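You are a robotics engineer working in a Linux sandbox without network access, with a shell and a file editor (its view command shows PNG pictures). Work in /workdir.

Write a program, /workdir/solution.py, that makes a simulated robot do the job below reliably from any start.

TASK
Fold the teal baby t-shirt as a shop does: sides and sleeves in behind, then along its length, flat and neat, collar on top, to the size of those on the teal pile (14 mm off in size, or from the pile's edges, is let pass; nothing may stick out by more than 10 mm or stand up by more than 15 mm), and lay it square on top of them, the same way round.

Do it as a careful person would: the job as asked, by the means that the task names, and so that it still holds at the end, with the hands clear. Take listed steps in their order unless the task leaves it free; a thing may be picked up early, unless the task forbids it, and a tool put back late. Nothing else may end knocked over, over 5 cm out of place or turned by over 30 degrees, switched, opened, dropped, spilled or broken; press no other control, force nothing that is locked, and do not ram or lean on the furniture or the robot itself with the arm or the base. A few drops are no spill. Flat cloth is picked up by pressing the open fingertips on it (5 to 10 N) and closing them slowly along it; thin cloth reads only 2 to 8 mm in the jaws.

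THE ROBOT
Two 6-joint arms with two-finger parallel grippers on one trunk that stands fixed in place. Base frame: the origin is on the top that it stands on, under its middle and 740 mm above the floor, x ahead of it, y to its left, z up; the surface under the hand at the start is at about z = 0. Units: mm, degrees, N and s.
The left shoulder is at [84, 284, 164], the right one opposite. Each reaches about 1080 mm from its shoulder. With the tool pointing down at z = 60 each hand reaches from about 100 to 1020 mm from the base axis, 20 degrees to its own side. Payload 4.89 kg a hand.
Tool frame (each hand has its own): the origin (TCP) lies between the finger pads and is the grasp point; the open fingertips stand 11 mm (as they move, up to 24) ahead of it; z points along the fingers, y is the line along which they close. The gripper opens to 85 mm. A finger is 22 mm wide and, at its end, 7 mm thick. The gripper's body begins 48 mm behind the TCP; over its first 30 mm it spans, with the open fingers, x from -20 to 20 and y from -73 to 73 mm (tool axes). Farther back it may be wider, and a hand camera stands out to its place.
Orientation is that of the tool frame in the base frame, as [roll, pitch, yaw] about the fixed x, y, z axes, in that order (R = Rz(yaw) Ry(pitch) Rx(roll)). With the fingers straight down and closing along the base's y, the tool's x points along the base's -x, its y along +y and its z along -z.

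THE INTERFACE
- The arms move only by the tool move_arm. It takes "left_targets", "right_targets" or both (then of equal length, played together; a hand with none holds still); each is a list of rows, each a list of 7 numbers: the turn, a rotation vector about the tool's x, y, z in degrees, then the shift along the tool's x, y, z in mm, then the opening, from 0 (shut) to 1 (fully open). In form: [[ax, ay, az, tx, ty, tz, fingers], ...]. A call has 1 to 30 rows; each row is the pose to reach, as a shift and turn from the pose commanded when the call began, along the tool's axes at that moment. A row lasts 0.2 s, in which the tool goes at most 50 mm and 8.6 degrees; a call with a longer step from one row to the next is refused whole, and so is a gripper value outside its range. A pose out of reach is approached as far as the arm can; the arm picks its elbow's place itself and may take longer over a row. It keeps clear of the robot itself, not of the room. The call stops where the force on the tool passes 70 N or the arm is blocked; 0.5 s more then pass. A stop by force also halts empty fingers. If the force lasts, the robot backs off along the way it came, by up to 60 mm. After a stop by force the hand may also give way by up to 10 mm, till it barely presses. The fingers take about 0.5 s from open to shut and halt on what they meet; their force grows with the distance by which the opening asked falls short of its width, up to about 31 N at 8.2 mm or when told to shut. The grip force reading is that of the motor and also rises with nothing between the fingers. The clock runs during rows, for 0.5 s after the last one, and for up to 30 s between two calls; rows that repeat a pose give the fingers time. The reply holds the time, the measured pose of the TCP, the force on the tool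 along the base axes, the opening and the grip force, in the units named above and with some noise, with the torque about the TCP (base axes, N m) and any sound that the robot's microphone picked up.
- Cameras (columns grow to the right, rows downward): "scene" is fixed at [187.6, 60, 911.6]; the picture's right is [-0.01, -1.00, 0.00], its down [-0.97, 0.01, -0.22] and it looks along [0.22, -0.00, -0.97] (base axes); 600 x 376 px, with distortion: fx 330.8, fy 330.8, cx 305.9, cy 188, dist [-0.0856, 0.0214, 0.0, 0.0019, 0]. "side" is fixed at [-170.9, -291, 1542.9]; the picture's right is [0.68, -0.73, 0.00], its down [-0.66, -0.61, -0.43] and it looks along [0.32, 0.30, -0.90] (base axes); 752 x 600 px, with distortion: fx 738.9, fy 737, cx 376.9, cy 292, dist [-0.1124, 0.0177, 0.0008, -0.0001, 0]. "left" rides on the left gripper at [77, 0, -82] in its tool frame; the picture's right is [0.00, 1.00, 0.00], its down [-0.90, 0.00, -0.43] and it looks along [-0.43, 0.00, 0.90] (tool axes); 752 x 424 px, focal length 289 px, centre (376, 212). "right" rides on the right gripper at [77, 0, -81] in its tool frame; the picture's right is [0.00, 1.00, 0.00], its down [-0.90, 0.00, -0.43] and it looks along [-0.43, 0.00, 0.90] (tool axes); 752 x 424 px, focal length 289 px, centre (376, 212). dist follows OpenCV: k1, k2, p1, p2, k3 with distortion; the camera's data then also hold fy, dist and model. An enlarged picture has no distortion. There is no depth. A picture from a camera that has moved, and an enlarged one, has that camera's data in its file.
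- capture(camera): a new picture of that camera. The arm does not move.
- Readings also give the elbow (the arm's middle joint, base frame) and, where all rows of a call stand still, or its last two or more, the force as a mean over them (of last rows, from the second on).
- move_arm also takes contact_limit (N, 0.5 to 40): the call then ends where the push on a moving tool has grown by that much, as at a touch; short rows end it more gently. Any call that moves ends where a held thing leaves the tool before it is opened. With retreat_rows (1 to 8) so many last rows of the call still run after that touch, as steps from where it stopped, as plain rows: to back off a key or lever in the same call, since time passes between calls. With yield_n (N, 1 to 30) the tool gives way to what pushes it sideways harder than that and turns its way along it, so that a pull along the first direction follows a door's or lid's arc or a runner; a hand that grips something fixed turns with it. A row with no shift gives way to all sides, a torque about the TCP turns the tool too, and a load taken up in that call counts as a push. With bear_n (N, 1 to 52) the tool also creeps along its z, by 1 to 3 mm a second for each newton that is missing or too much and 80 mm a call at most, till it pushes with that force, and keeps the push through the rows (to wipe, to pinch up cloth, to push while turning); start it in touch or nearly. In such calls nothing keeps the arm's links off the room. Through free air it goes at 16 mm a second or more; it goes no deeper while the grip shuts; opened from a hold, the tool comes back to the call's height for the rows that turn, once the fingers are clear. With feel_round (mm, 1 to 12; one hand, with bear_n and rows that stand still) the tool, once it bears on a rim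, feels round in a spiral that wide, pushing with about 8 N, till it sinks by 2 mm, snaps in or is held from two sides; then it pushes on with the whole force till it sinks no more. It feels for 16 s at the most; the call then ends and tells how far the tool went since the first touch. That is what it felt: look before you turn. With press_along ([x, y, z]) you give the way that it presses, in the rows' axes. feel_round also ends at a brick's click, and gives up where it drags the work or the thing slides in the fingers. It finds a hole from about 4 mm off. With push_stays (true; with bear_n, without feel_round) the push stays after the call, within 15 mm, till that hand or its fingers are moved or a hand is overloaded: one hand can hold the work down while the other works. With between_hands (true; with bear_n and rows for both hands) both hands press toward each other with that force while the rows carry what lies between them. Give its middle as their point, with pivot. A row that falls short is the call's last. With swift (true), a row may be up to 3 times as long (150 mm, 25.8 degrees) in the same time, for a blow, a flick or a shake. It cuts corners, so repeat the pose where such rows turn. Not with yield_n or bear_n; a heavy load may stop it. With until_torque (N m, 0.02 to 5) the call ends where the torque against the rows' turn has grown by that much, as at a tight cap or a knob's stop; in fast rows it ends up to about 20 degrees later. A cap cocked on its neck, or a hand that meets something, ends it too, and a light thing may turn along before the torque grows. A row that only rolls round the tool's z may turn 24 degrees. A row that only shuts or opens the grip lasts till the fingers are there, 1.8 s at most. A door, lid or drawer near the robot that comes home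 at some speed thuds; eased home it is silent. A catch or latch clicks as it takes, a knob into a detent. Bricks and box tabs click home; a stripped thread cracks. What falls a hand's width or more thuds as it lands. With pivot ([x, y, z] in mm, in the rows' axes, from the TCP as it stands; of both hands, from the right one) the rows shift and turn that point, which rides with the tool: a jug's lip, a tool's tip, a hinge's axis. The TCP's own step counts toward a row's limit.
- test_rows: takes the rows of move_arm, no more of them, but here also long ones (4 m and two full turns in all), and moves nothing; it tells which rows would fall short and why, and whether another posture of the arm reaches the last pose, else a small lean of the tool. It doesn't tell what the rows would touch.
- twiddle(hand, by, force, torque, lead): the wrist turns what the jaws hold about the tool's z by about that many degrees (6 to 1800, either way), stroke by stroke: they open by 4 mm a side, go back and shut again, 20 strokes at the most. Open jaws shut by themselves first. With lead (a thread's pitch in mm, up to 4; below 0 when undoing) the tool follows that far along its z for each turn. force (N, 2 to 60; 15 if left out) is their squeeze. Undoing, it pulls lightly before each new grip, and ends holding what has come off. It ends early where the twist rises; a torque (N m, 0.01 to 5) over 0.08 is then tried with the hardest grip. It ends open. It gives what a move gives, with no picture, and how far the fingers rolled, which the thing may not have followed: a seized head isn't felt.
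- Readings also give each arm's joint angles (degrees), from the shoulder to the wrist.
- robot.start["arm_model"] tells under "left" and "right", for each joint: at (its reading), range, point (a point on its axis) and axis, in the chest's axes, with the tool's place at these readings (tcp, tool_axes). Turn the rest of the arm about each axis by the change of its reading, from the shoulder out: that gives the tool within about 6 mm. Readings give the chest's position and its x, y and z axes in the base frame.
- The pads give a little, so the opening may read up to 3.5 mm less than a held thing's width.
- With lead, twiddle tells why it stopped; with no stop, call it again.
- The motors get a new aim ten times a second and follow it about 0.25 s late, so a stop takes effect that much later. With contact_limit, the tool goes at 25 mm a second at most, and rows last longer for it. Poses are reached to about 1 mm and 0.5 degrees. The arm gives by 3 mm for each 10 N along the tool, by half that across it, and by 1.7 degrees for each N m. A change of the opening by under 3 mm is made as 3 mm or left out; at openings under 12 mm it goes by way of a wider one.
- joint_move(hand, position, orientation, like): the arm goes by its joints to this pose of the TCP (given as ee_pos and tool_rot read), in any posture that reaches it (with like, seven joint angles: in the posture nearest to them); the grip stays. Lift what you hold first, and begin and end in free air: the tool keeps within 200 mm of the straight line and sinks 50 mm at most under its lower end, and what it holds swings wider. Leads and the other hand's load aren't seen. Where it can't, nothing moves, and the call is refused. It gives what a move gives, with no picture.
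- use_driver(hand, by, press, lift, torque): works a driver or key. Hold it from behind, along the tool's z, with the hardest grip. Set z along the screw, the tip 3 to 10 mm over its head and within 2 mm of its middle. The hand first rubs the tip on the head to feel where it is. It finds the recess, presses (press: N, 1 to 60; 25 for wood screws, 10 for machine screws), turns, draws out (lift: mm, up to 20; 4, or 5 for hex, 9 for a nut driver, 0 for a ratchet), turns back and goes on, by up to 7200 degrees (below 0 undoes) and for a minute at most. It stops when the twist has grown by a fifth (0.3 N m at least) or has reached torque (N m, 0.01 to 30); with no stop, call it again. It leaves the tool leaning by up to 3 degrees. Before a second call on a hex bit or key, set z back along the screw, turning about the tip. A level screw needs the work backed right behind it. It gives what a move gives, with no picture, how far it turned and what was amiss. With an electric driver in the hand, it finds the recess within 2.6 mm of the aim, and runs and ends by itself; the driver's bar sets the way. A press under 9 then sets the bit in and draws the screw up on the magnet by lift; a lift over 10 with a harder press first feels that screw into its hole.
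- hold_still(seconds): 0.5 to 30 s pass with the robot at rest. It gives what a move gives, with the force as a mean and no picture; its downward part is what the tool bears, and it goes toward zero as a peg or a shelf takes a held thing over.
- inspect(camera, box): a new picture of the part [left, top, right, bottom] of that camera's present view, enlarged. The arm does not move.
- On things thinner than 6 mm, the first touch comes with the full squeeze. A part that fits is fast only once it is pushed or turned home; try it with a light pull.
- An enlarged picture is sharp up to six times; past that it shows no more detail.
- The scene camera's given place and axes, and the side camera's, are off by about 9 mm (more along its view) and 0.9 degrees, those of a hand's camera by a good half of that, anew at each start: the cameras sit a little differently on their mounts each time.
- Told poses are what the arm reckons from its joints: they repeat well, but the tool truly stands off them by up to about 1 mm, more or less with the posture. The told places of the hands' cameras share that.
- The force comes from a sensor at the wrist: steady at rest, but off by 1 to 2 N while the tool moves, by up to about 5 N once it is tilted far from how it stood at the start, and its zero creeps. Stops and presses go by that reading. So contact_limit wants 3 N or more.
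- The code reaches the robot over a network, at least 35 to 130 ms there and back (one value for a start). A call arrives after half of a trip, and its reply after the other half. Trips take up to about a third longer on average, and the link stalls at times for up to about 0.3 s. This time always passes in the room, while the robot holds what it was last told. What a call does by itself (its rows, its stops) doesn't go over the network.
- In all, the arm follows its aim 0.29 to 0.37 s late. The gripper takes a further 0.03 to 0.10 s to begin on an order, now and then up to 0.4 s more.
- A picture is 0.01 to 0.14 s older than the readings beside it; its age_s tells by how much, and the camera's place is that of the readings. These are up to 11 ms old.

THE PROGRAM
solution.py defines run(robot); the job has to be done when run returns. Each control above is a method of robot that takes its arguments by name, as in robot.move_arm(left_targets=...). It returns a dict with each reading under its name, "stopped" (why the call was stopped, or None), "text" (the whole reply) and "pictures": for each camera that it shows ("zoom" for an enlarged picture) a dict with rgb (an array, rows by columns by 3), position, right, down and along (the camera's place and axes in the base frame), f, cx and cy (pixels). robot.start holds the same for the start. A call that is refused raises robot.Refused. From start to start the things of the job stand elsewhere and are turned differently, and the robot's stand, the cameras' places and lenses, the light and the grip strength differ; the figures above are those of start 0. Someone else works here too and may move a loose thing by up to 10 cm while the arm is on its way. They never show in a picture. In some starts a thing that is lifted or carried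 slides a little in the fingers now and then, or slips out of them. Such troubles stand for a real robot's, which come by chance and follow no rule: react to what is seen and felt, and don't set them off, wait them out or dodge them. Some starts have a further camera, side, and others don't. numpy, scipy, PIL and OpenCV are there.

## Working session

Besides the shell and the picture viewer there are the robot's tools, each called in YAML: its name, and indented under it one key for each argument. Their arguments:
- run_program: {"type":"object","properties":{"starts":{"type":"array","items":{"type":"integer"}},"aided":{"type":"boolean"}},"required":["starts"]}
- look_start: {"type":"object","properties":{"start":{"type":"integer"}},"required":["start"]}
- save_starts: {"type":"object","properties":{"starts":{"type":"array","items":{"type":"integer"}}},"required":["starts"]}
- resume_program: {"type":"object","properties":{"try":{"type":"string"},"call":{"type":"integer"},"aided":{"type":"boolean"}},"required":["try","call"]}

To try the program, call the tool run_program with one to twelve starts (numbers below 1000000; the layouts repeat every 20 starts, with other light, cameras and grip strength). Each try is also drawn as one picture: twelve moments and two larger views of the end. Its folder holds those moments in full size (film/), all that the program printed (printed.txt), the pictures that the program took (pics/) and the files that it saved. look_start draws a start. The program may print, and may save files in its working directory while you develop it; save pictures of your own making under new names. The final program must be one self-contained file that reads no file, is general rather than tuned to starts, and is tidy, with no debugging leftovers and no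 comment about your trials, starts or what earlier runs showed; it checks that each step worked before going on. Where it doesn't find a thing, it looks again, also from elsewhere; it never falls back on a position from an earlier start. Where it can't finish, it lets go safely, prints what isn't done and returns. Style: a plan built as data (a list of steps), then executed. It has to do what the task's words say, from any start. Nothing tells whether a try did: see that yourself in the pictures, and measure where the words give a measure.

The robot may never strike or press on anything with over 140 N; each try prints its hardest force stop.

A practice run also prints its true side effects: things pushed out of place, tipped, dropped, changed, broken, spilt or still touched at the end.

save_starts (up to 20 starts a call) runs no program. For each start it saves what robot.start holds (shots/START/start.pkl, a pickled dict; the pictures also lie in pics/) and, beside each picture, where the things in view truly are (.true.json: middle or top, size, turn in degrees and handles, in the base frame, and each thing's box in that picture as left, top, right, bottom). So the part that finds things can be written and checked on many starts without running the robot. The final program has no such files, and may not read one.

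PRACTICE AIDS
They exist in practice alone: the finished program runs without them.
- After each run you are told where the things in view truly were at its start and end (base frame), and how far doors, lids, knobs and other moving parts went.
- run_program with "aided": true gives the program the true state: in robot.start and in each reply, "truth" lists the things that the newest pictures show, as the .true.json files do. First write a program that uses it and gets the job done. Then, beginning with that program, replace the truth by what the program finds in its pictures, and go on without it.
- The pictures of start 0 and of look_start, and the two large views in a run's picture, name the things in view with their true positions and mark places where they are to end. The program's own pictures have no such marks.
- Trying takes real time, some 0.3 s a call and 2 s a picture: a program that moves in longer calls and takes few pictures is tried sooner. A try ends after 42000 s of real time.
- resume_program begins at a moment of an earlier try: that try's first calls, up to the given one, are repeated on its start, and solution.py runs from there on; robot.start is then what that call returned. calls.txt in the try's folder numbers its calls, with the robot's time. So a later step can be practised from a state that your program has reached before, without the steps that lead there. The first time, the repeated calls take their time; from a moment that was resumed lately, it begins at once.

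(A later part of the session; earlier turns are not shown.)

View /workdir/view/m0.png

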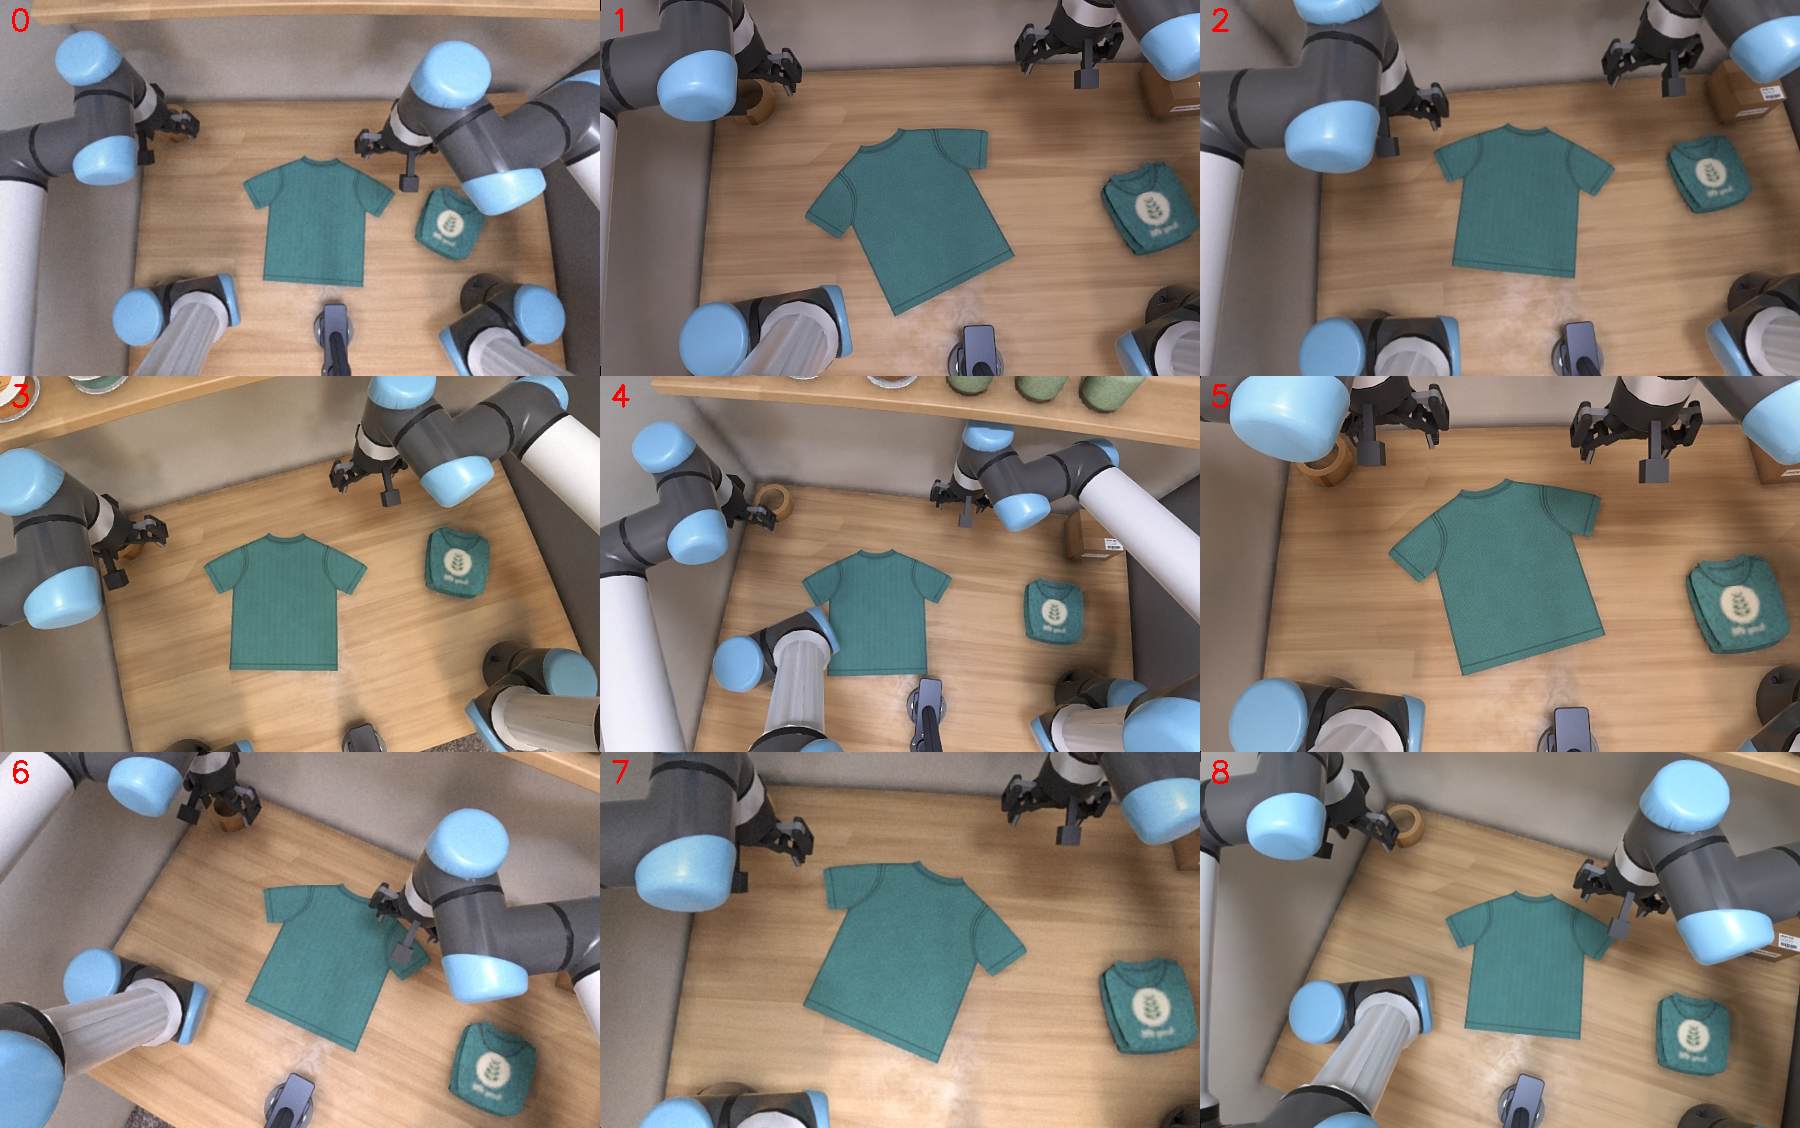

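View /workdir/view/m1.png

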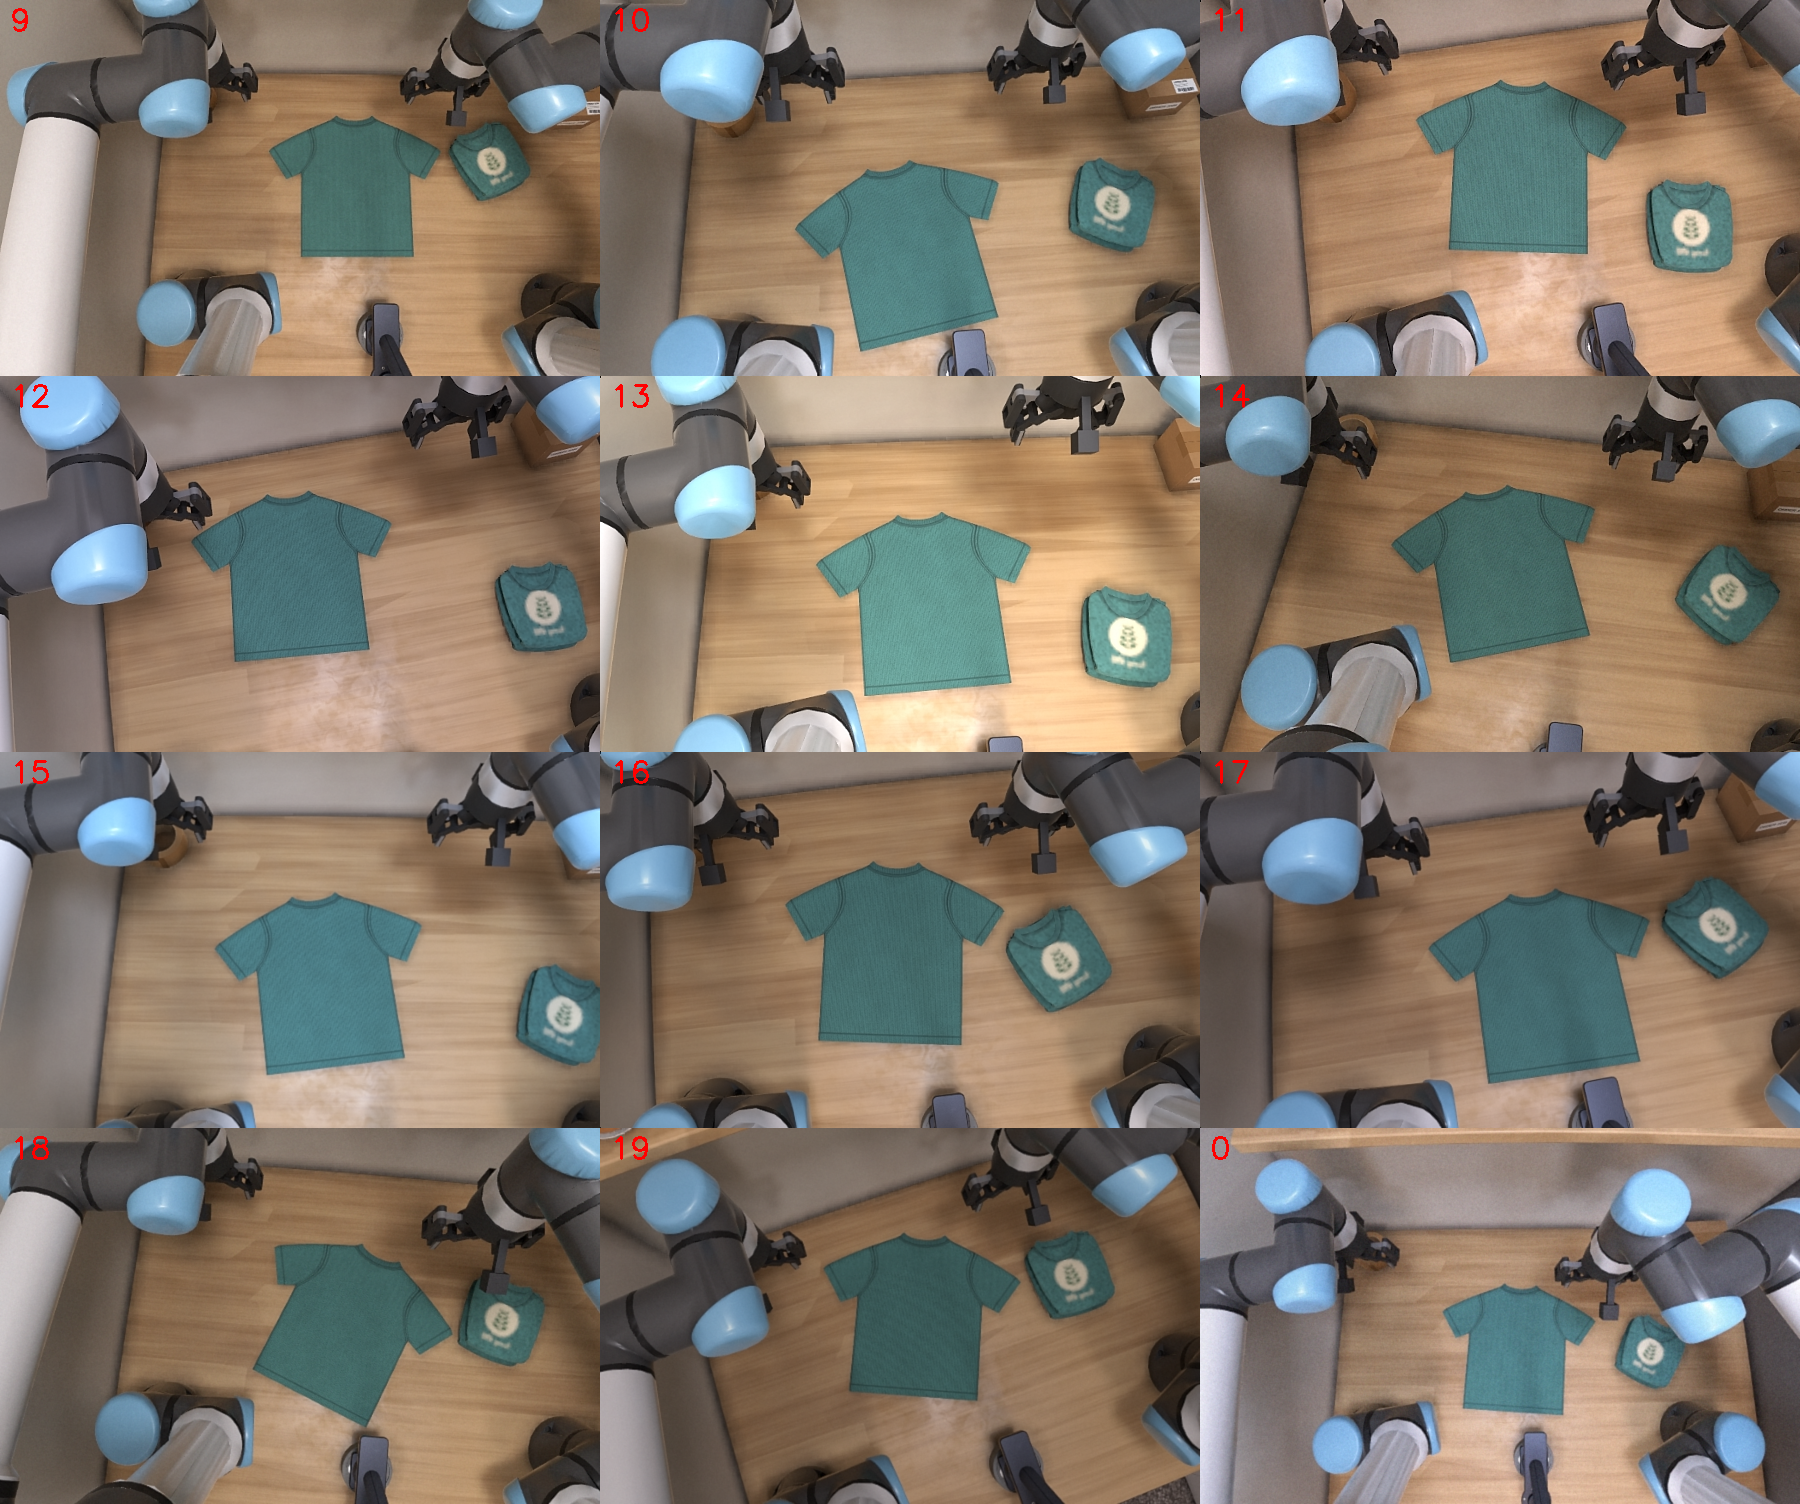

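```bash
mkdir -p /workdir/dev && cd /workdir/dev && cat > lib0.py <<'E'
import time, pickle, json
import numpy as np, cv2
from scipy.spatial.transform import Rotation as Rot, Slerp
HANDS=('left','right')
def unit(v):
    v=np.asarray(v,float); return v/np.linalg.norm(v)
def down(phi, lean=0.0, lean_dir=None):
    """fingers down, tool x pointing along -(cos phi, sin phi); lean: tip swings toward lean_dir (deg heading)"""
    c,s=np.cos(np.radians(phi)),np.sin(np.radians(phi))
    R=np.array([[-c,-s,0],[-s,c,0],[0,0,-1.0]]).T
    if lean:
        a=np.radians(lean_dir); ax=np.array([np.sin(a),-np.cos(a),0])
        R=Rot.from_rotvec(ax*np.radians(lean)).as_matrix()@R
    return R
class Rig:
    def __init__(s,robot):
        s.r=robot; s.last=robot.start; s.cmd={}; s.n=0; s.t0=time.time()
        for h in HANDS:
            s.sync(h); s.cmd[h][2]=min(1.0,s.last[h+'_grip_width']/85.0)
    def meas(s,h):
        return np.array(s.last[h+'_ee_pos'],float), Rot.from_euler('xyz',s.last[h+'_tool_rot'],degrees=True).as_matrix()
    def sync(s,h):
        p,R=s.meas(h); o=s.cmd[h][2] if h in s.cmd else 1.0
        s.cmd[h]=[p,R,o]
    def log(s,tag):
        L=s.last
        print(f"[{tag}] t={L.get('t')} wall={time.time()-s.t0:.0f} stop={L.get('stopped')}")
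        for h in HANDS:
            print('    ',h[0],L[h+'_ee_pos'],'cmd',np.round(s.cmd[h][0],1),L[h+'_tool_rot'],'F',L[h+'_wrist_force'],'w',L[h+'_grip_width'],'g',L[h+'_finger_force'],'q',L[h+'_joint angles'])
    def rows(s,h,poses):
        p0,R0,_=s.cmd[h]
        return [[*map(float,np.degrees(Rot.from_matrix(R0.T@R).as_rotvec())),*map(float,R0.T@(np.asarray(p,float)-p0)),float(o)] for p,R,o in poses]
    def play(s,paths,tag='',**kw):
        n=len(next(iter(paths.values())))
        k=int(np.ceil(n/30)); 
        for idx in np.array_split(np.arange(n),k):
            a={h+'_targets':s.rows(h,[paths[h][i] for i in idx]) for h in paths}
            s.last=s.r.move_arm(**a,**kw)
            for h in paths:
                p,R,o=paths[h][idx[-1]]; s.cmd[h]=[np.array(p,float),R,o]
            if s.last['stopped']:
                for h in paths: s.sync(h)
                break
        s.log(tag)
        return s.last
    def dense(s,ways,step=40,turn=8,nmin=1):
        """ways: hand -> list of (p,R,o) with equal length; None keeps"""
        out={h:[] for h in ways}; cur={h:list(s.cmd[h]) for h in ways}
        for i in range(len(next(iter(ways.values())))):
            tg={h:[cur[h][j] if ways[h][i][j] is None else ways[h][i][j] for j in range(3)] for h in ways}
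            n=nmin
            for h in ways:
                n=max(n,int(np.ceil(np.linalg.norm(np.asarray(tg[h][0])-cur[h][0])/step)),int(np.ceil(np.degrees(Rot.from_matrix(cur[h][1].T@tg[h][1]).magnitude())/turn)))
            for h in ways:
                rv=Rot.from_matrix(cur[h][1].T@tg[h][1]).as_rotvec()
                for k in range(1,n+1):
                    f=k/n
                    out[h].append((cur[h][0]+(np.asarray(tg[h][0],float)-cur[h][0])*f,cur[h][1]@Rot.from_rotvec(rv*f).as_matrix(),cur[h][2]+(tg[h][2]-cur[h][2])*f))
                cur[h]=[np.asarray(tg[h][0],float),tg[h][1],tg[h][2]]
        return out
    def go(s,tag='',step=45,turn=8,nmin=1,kw={},**ways):
        ways={h:(w if isinstance(w,list) else [w]) for h,w in ways.items()}
        return s.play(s.dense(ways,step,turn,nmin),tag,**kw)
    def snap(s,cam,name,box=None):
        if box is None: p=s.r.capture(camera=cam)['pictures'][cam]
        else: p=s.r.inspect(camera=cam,box=[int(b) for b in box])['pictures']['zoom']
        s.n+=1
        cv2.imwrite(f'my_{s.n:02d}_{name}_{cam}.png',np.asarray(p['rgb'])[:,:,::-1])
        pickle.dump(dict(p),open(f'my_{s.n:02d}_{name}_{cam}.pkl','wb'))
        return p
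def truth(rep,name):
    t=rep['truth']; t=t['things'] if isinstance(t,dict) else t
    return [x for x in t if x['name']==name]
E
cat > e1.py <<'E'
def run(robot):
    g=Rig(robot)
    sh=truth(robot.start,'teal baby t-shirt')[0]; print(sh)
    c=np.array(sh['own_corners'],float); hem=(c[0]+c[1])/2; hem[2]=0
    u=np.array(sh['neck'])-hem; u[2]=0; u=unit(u); v=np.array([-u[1],u[0],0]); ang=np.degrees(np.arctan2(u[1],u[0]))
    W=lambda a,b,z: hem+u*a+v*b+[0,0,z]
    g.go('look',right=([300,-330,200],down(0,20,180),1),left=(W(230,170,120),down(ang),0.4))
    print(g.last['text']); print({k:(type(v)) for k,v in g.last.items()}); print(list(g.last['pictures']))
    g.snap('right','pile'); g.log('snap')
    g.go('pre',left=(W(268,170,30),down(ang),0.4),right=(W(268,-60,90),down(ang+90,15,ang+90),1))
    g.go('touch',left=(W(268,170,5),None,None),step=4,kw=dict(contact_limit=4))
    print(g.last['text'])
    g.snap('left','touch')
    p,R,o=g.cmd['left']
    g.play({'left':[(p,R,x) for x in [0.4,0.4,0.4]+list(np.linspace(0.4,0,10))]},'pinch',bear_n=7)
    print(g.last['text'])
    g.sync('left')
    g.snap('left','pinch');g.snap('right','pinch')
    g.go('lift',left=(W(268,160,70),None,None),step=15)
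    g.snap('left','lift');g.snap('right','lift')
    print(g.last.get('truth'))
E
cat lib0.py e1.py > ../solution.py
```

```text
(no output)
```

run_program:
  starts: [0]
  aided: true

```text
start 0: the program ran to its end; ended at 13 s after 11 calls; force stops 0; side effects: baby tee is still touched; picture: runs/002_start0/film.png
truly, at the start (base frame, mm): teal baby t-shirt middle [295.0, 38.0, 2.0], its own corners (two of the hem, then the upper outer ends) [[103.0, -84.0, 2.0], [123.0, 185.0, 5.0], [397.0, 240.0, 3.0], [367.0, -177.0, 3.0]], the middle of its top edge [455.0, 26.0, 2.0], 100% lying open; parcel tape middle [567.0, 460.0, 24.0], turned -86.0 degrees; ribbon spool middle [563.0, 332.0, 573.0], turned -80.0 degrees; twine ball middle [550.0, -122.0, 597.0], turned -95.0 degrees; twine ball middle [548.0, -24.0, 597.0], turned -87.0 degrees; twine ball middle [548.0, -214.0, 597.0], turned -92.0 degrees; ribbon spool middle [564.0, 213.0, 573.0], turned -100.0 degrees; ribbon spool middle [561.0, 86.0, 573.0], turned -83.0 degrees; folded teal baby t-shirt middle [273.0, -330.0, 30.0], turned -117.0 degrees; folded teal baby t-shirt middle [271.0, -327.0, 10.0], turned -120.0 degrees
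truly, at the end (base frame, mm): teal baby t-shirt middle [301.0, 49.0, 7.0], its own corners (two of the hem, then the upper outer ends) [[114.0, -76.0, 2.0], [126.0, 193.0, 5.0], [403.0, 203.0, 23.0], [379.0, -162.0, 2.0]], the middle of its top edge [459.0, 45.0, 2.0], 100% lying open; folded teal baby t-shirt middle [271.0, -327.0, 10.0], turned -120.0 degrees; parcel tape middle [567.0, 460.0, 24.0], turned -86.0 degrees; folded teal baby t-shirt middle [273.0, -330.0, 30.0], turned -117.0 degrees
0]
chest axes: [[1.0, 0.0, 0.0], [0.0, 1.0, 0.0], [0.0, 0.0, 1.0]]
stopped in row 4 (left hand): the force on the tool changed by as much as was asked; the commanded pose now lies on the row's line, as far along as the tool got
[pinch] t=10.7 wall=119 stop=None
     l [392.7, 201.2, 26.0] cmd [392.5 201.4  25.2] [-179.9, 0.2, 175.7] F [-1.0, 0.0, 4.9] w 3.7 g 20.9 q [13.6, 6.2, 0.0, 138.2, 144.7, 89.9, 9.3]
     r [375.6, -28.1, 89.9] cmd [376.  -28.5  90. ] [-179.9, 14.9, -94.1] F [-0.5, -0.1, -0.6] w 85.1 g 0.0 q [29.5, 7.6, 0.0, 127.2, 143.2, 77.7, -55.5]
t: 10.7
left_ee_pos: [392.7, 201.2, 26.0]
left_tool_rot: [-179.9, 0.2, 175.7]
left_wrist_force: [-1.0, 0.0, 4.9]
left_mean force: [-0.76, 0.04, 6.94]
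left_moment: [0.02, -0.02, 0.01]
left_grip_width: 3.7
left_finger_force: 20.9
left_joint angles: [13.6, 6.2, 0.0, 138.2, 144.7, 89.9, 9.3]
left_elbow: [102.9, 402.0, 587.0]
right_ee_pos: [375.6, -28.1, 89.9]
right_tool_rot: [-179.9, 14.9, -94.1]
right_wrist_force: [-0.5, -0.1, -0.6]
right_mean force: [-0.19, 0.18, -0.48]
right_moment: [0.01, -0.08, -0.06]
right_grip_width: 85.1
right_finger_force: 0.0
right_joint angles: [29.5, 7.6, 0.0, 127.2, 143.2, 77.7, -55.5]
right_elbow: [104.9, -386.1, 585.1]
left joints allow a turn about the tool's z of: [180.0, -160.0]
chest position: [-0.1, 0.1, 164.0]
chest axes: [[1.0, 0.0, 0.0001], [0.0, 1.0, 0.0], [-0.0001, 0.0, 1.0]]
[lift] t=12.7 wall=188 stop=None
     l [391.0, 191.1, 67.9] cmd [391.7 190.9  70. ] [-179.9, 0.2, 175.7] F [0.3, -0.4, -0.2] w 3.7 g 20.6 q [15.1, 0.5, 0.0, 135.0, 135.7, 89.9, 10.9]
     r [375.6, -28.1, 89.8] cmd [376.  -28.5  90. ] [-179.9, 14.9, -94.1] F [0.0, 0.3, -0.3] w 85.1 g 0.0 q [29.5, 7.6, 0.0, 127.2, 143.2, 77.7, -55.5]
[{'name': 'teal baby t-shirt', 'centre': [301.0, 49.0, 7.0], 'corners': [[379.0, -162.0, 2.0], [418.0, 193.0, 35.0], [126.0, 193.0, 5.0], [114.0, -76.0, 2.0]], 'top_z': 53.0, 'own_corners': [[114.0, -76.0, 2.0], [126.0, 193.0, 5.0], [403.0, 203.0, 23.0], [379.0, -162.0, 2.0]], 'lies_open': 1.0, 'neck': [459.0, 45.0, 2.0]}, {'name': 'folded teal baby t-shirt', 'centre': [271.0, -327.0, 10.0], 'size': [163.0, 178.0, 20.0], 'yaw': -120.0, 'tilt': 0, 'foot_top_z': [-2.0, 22.0]}, {'name': 'parcel tape', 'centre': [567.0, 460.0, 24.0], 'size': [104.0, 104.0, 48.0], 'yaw': -86.0, 'tilt': 0, 'foot_top_z': [0.0, 48.0]}, {'name': 'folded teal baby t-shirt', 'centre': [273.0, -330.0, 30.0], 'size': [163.0, 178.0, 20.0], 'yaw': -117.0, 'tilt': 0, 'foot_top_z': [20.0, 40.0]}]
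```

```bash
cd /workdir; ls -R runs | head -70; cat runs/002_start0/calls.txt | cut -c1-200; head -c 6000 runs/002_start0/printed.txt
```

```text
runs:
002_start0

runs/002_start0:
calls.txt
film
film.png
my_01_pile_right.pkl
my_01_pile_right.png
my_02_touch_left.pkl
my_02_touch_left.png
my_03_pinch_left.pkl
my_03_pinch_left.png
my_04_pinch_right.pkl
my_04_pinch_right.png
my_05_lift_left.pkl
my_05_lift_left.png
my_06_lift_right.pkl
my_06_lift_right.png
pics
printed.txt
solution.py

runs/002_start0/film:
00_0s.png
01_0s.png
02_6s.png
03_6s.png
04_6s.png
05_6s.png
06_11s.png
07_11s.png
08_11s.png
09_11s.png
10_13s.png
11_13s.png

runs/002_start0/pics:
000_left.json
000_left.png
000_right.json
000_right.png
000_scene.json
000_scene.png
000_side.json
000_side.png
002_right.json
002_right.png
006_left.json
006_left.png
009_left.json
009_left.png
010_right.json
010_right.png
012_left.json
012_left.png
013_right.json
013_right.png
1 2.2 s move_arm
2 2.4 s capture
3 5.6 s move_arm
4 7.0 s move_arm
5 7.1 s capture
6 10.7 s move_arm
7 10.9 s capture
8 11.0 s capture
9 12.7 s move_arm
10 12.8 s capture
11 13.0 s capture
{'name': 'teal baby t-shirt', 'centre': [295.0, 38.0, 2.0], 'corners': [[367.0, -177.0, 3.0], [397.0, 240.0, 3.0], [123.0, 185.0, 5.0], [103.0, -84.0, 2.0]], 'top_z': 9.0, 'own_corners': [[103.0, -84.0, 2.0], [123.0, 185.0, 5.0], [397.0, 240.0, 3.0], [367.0, -177.0, 3.0]], 'lies_open': 1.0, 'neck': [455.0, 26.0, 2.0]}
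[look] t=2.2 wall=5 stop=None
     l [354.6, 203.7, 120.0] cmd [354.6 203.6 120. ] [179.7, -0.1, 175.8] F [0.2, -0.3, 0.8] w 34.0 g 0.0 q [15.0, -11.5, 0.0, 135.4, 123.7, 90.3, 10.8]
     r [299.9, -329.2, 200.0] cmd [ 300. -330.  200.] [179.5, -20.0, -179.7] F [-0.1, 0.5, 0.8] w 85.1 g 0.1 q [-8.1, -23.3, 0.0, 127.0, 83.9, 92.4, -8.0]
t: 2.2
left_ee_pos: [354.6, 203.7, 120.0]
left_tool_rot: [179.7, -0.1, 175.8]
left_wrist_force: [0.2, -0.3, 0.8]
left_moment: [0.03, 0.03, 0.01]
left_grip_width: 34.0
left_finger_force: 0.0
left_joint angles: [15.0, -11.5, 0.0, 135.4, 123.7, 90.3, 10.8]
left_elbow: [-24.0, 435.0, 579.9]
right_ee_pos: [299.9, -329.2, 200.0]
right_tool_rot: [179.5, -20.0, -179.7]
right_wrist_force: [-0.1, 0.5, 0.8]
right_moment: [-0.11, -0.04, 0.04]
right_grip_width: 85.1
right_finger_force: 0.1
right_joint angles: [-8.1, -23.3, 0.0, 127.0, 83.9, 92.4, -8.0]
right_elbow: [-105.0, -389.1, 554.2]
left joints allow a turn about the tool's z of: [180.0, -160.0]
right joints allow a turn about the tool's z of: [180.0, -160.0]
chest position: [-0.1, 0.1, 164.0]
chest axes: [[1.0, 0.0, 0.0], [0.0, 1.0, 0.0], [0.0, 0.0, 1.0]]
{'stopped': <class 'NoneType'>, 'text': <class 'str'>, 't': <class 'float'>, 'left_ee_pos': <class 'list'>, 'left_tool_rot': <class 'list'>, 'left_wrist_force': <class 'list'>, 'left_moment': <class 'list'>, 'left_grip_width': <class 'float'>, 'left_finger_force': <class 'float'>, 'left_joint angles': <class 'list'>, 'left_elbow': <class 'list'>, 'right_ee_pos': <class 'list'>, 'right_tool_rot': <class 'list'>, 'right_wrist_force': <class 'list'>, 'right_moment': <class 'list'>, 'right_grip_width': <class 'float'>, 'right_finger_force': <class 'float'>, 'right_joint angles': <class 'list'>, 'right_elbow': <class 'list'>, "left joints allow a turn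 about the tool's z of": <class 'list'>, "right joints allow a turn about the tool's z of": <class 'list'>, 'chest position': <class 'list'>, 'chest axes': <class 'list'>, 'truth': <class 'list'>, 'pictures': <class 'dict'>}
[]
[snap] t=2.2 wall=7 stop=None
     l [354.6, 203.7, 120.0] cmd [354.6 203.6 120. ] [179.7, -0.1, 175.8] F [0.2, -0.3, 0.8] w 34.0 g 0.0 q [15.0, -11.5, 0.0, 135.4, 123.7, 90.3, 10.8]
     r [299.9, -329.2, 200.0] cmd [ 300. -330.  200.] [179.5, -20.0, -179.7] F [-0.1, 0.5, 0.8] w 85.1 g 0.1 q [-8.1, -23.3, 0.0, 127.0, 83.9, 92.4, -8.0]
[pre] t=5.6 wall=19 stop=None
     l [392.4, 201.4, 29.7] cmd [392.5 200.9  30. ] [179.8, -0.1, 175.8] F [-0.2, 0.1, 0.5] w 34.0 g 0.0 q [13.8, 5.7, 0.0, 137.8, 143.3, 90.2, 9.6]
     r [375.5, -27.8, 90.0] cmd [376.  -28.5  90. ] [-179.9, 14.7, -94.0] F [-0.2, 0.1, -0.3] w 85.1 g 0.0 q [29.6, 7.6, 0.0, 127.1, 143.0, 77.8, -55.5]
[touch] t=7.0 wall=42 stop=stopped in row 4 (left hand): the force on the tool changed by as much as was asked; the commanded pose now lies on the row's line, as far along as the tool got
     l [392.5, 201.4, 25.2] cmd [392.5 201.4  25.2] [179.9, -0.1, 175.8] F [0.1, 0.3, 2.4] w 34.0 g 0.1 q [13.7, 6.4, 0.0, 138.0, 144.3, 90.1, 9.5]
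     r [375.6, -28.1, 89.9] cmd [376.  -28.5  90. ] [-179.9, 14.9, -94.1] F [-0.1, 0.4, -0.7] w 85.1 g 0.1 q [29.5, 7.6, 0.0, 127.2, 143.2, 77.7, -55.5]
t: 7.0
left_ee_pos: [392.5, 201.4, 25.2]
left_tool_rot: [179.9, -0.1, 175.8]
left_wrist_force: [0.1, 0.3, 2.4]
left_moment: [-0.03, 0.03, 0.0]
left_grip_width: 34.0
left_finger_force: 0.1
left_joint angles: [13.7, 6.4, 0.0, 138.0, 144.3, 90.1, 9.5]
left_elbow: [103.9, 401.8, 586.0]
right_ee_pos: [375.6, -28.1, 89.9]
right_tool_rot: [-179.9, 14.9, -94.1]
right_wrist_force: [-0.1, 0.4, -0.7]
right_moment: [-0.06, -0.01, -0.04]
right_grip_width: 85.1
right_finger_force: 0.1
right_joint angles: [29.5, 7.6, 0.0, 127.2, 143.2, 77.7, -55.5]
right_elbow: [104.9, -386.1, 585.1]
left joints allow a turn about the tool's z of: [180.0, -160.0]
chest position: [-0.1, 0.1, 164.0]
chest axes: [[1.0, 0.0, 0.0], [0.0, 1.0, 0.0], [0.0, 0.0, 1.0]]
stopped in row 4 (left hand): the force on the tool changed by as much as was asked; the commanded pose now lies on the row's line, as far along as the tool got
[pinch] t=10.7 wall=119 stop=None
     l [392.7, 201.2, 26.0] cmd [392.5 201.4  25.2] [-179.9, 0.2, 175.7] F [-1.0, 0.0, 4.9] w 3.7 g 20.9 q [13.6, 6.2, 0.0, 138.2, 144.7, 89.9, 9.3]
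     r [375.6, -28.1, 89.9] cmd [376.  -28.5  90. ] [-179.9, 14.9, -94.1] F [-0.5, -0.1, -0.6] w 85.1 g 0.0 q [29.5, 7.6, 0.0, 127.2, 143.2, 77.7, -55.5]
t: 10.7
left_ee_pos: [392.7, 201.2, 26.0]
left_tool_rot: [-179.9, 0.2, 175.7]
left_wrist_force: [-1.0, 0.0, 4.9]
left_mean force: [-0.76, 0.04, 6.94]
left_moment: [0.02, -0.02, 0.01]
left_grip_width: 3.7
left_finger_force: 20.9
left_joint angles: [13.6, 6.2, 0.0, 138.2, 144.7, 89.9, 9.3]
left_elbow: [102.9, 402.0, 587.0]
right_ee_pos: [375.6, -28.1, 89.9]
right_tool_rot: [-179.9, 14.9, -94.1]
right_wrist_force: [-0.5, -0.1, -0.6]
right_mean force: [-0.19, 0.18, -0.48]
right_moment: [0.01, -0.08, -0.06]
right_grip_width: 85.1
right_finger_force: 0.0
right_joint angles: [29.5, 7.6, 0.0, 127.2, 143.2, 77.7, -55.5]
right_elbow: [104.9, -386.1, 585.1]
left joints allow a turn about the tool's z of: [180.0, -160.0]
chest position: [-0.1, 0.1, 164.0]
chest axes: [[1.0, 0.0, 0.0001], [0.0, 1.0, 0.0], [-0.0001, 0.0, 1.0]]
[lift] t=12.7 wall=188 stop=None
     l [391.0, 191.1, 67.9] cmd [391.7 190.9  70. ] [-179.9, 0.2, 175.7] F [0.3, -0.4, -0.2] w 3.7 g 20.6 q [15.1, 0.5, 0.0, 135.0, 135.7, 89.9, 10.9]
     r [375.6, -28.1, 89.8] cmd [376.  -28.5  90. ] [-179.9, 14.9, -94.1] F [0.0, 0.3, -0.3] w 85.1 g 0.0 q [29.5, 7.6, 0.0, 127.2, 143.2, 77.7, -55.5]
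[{'name': 'teal baby t-shirt', 'centre': [301.0, 49.0, 7.0], 'corners': [[379.0, -162.0, 2.0
```

View /workdir/runs/002_start0/film.png

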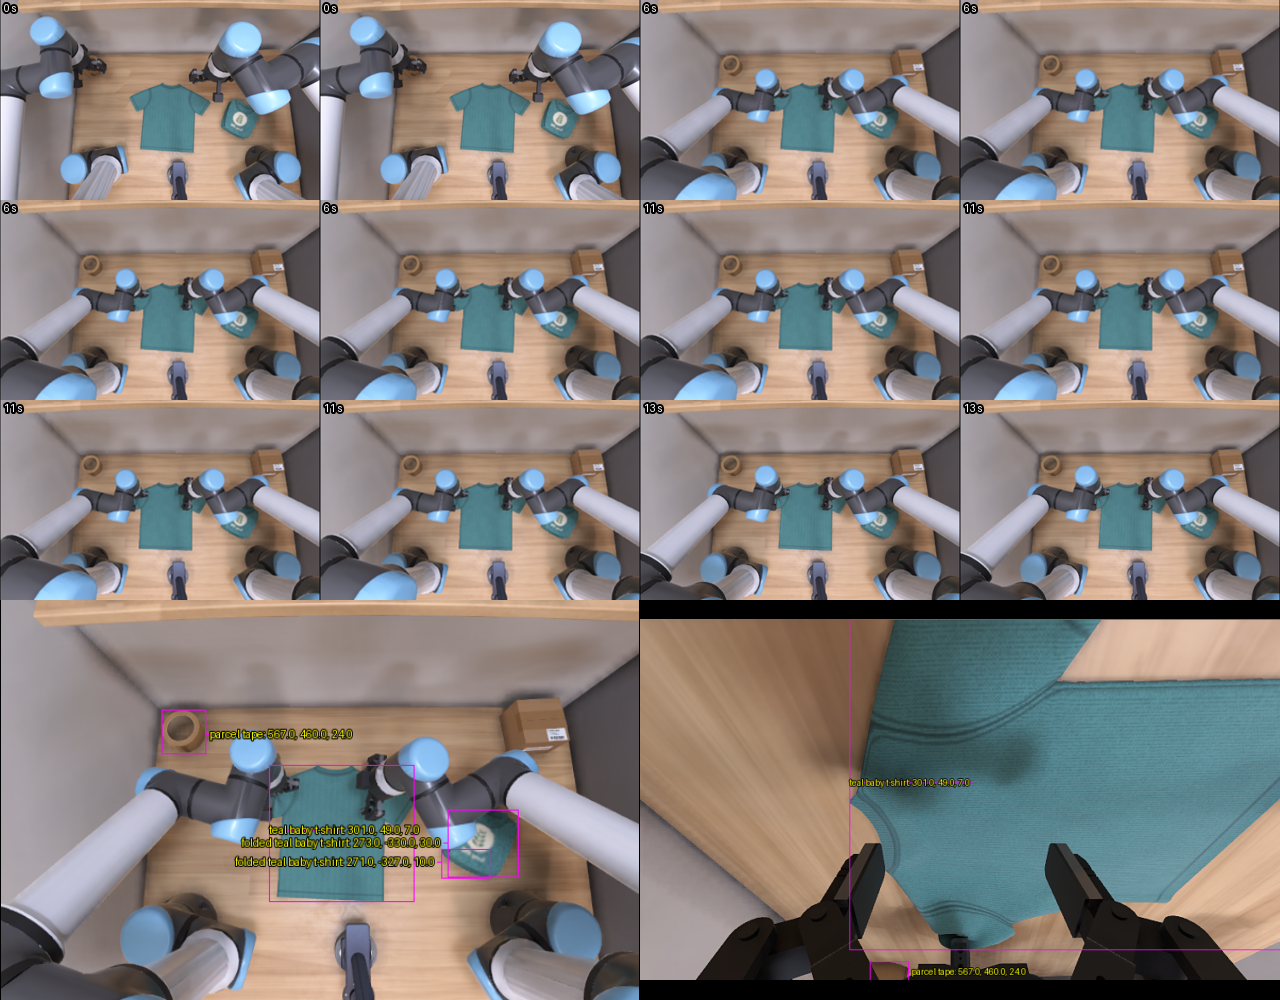

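```bash
cd /workdir; cat > dev/mont.py <<'E'
import sys,cv2,numpy as np,glob,os
def mont(files,out,cols=2,w=752,h=424):
    ims=[]
    for f in files:
        im=cv2.imread(f); s=min(w/im.shape[1],h/im.shape[0]); im=cv2.resize(im,None,fx=s,fy=s,interpolation=cv2.INTER_AREA if s<1 else cv2.INTER_CUBIC)
        c=np.zeros((h,w,3),np.uint8); c[:im.shape[0],:im.shape[1]]=im[:h,:w]
        cv2.putText(c,os.path.basename(f)[:-4],(5,16),0,0.5,(0,255,255),1); ims.append(c)
    while len(ims)%cols: ims.append(np.zeros((h,w,3),np.uint8))
    cv2.imwrite(out,np.vstack([np.hstack(ims[i:i+cols]) for i in range(0,len(ims),cols)]))
if __name__=='__main__':
    out,cols,w,h=sys.argv[1],*map(int,sys.argv[2:5]); mont(sys.argv[5:],out,cols,w,h)
E
python3 dev/mont.py view/a.png 2 752 424 runs/002_start0/my_*.png
```

```text
(no output)
```

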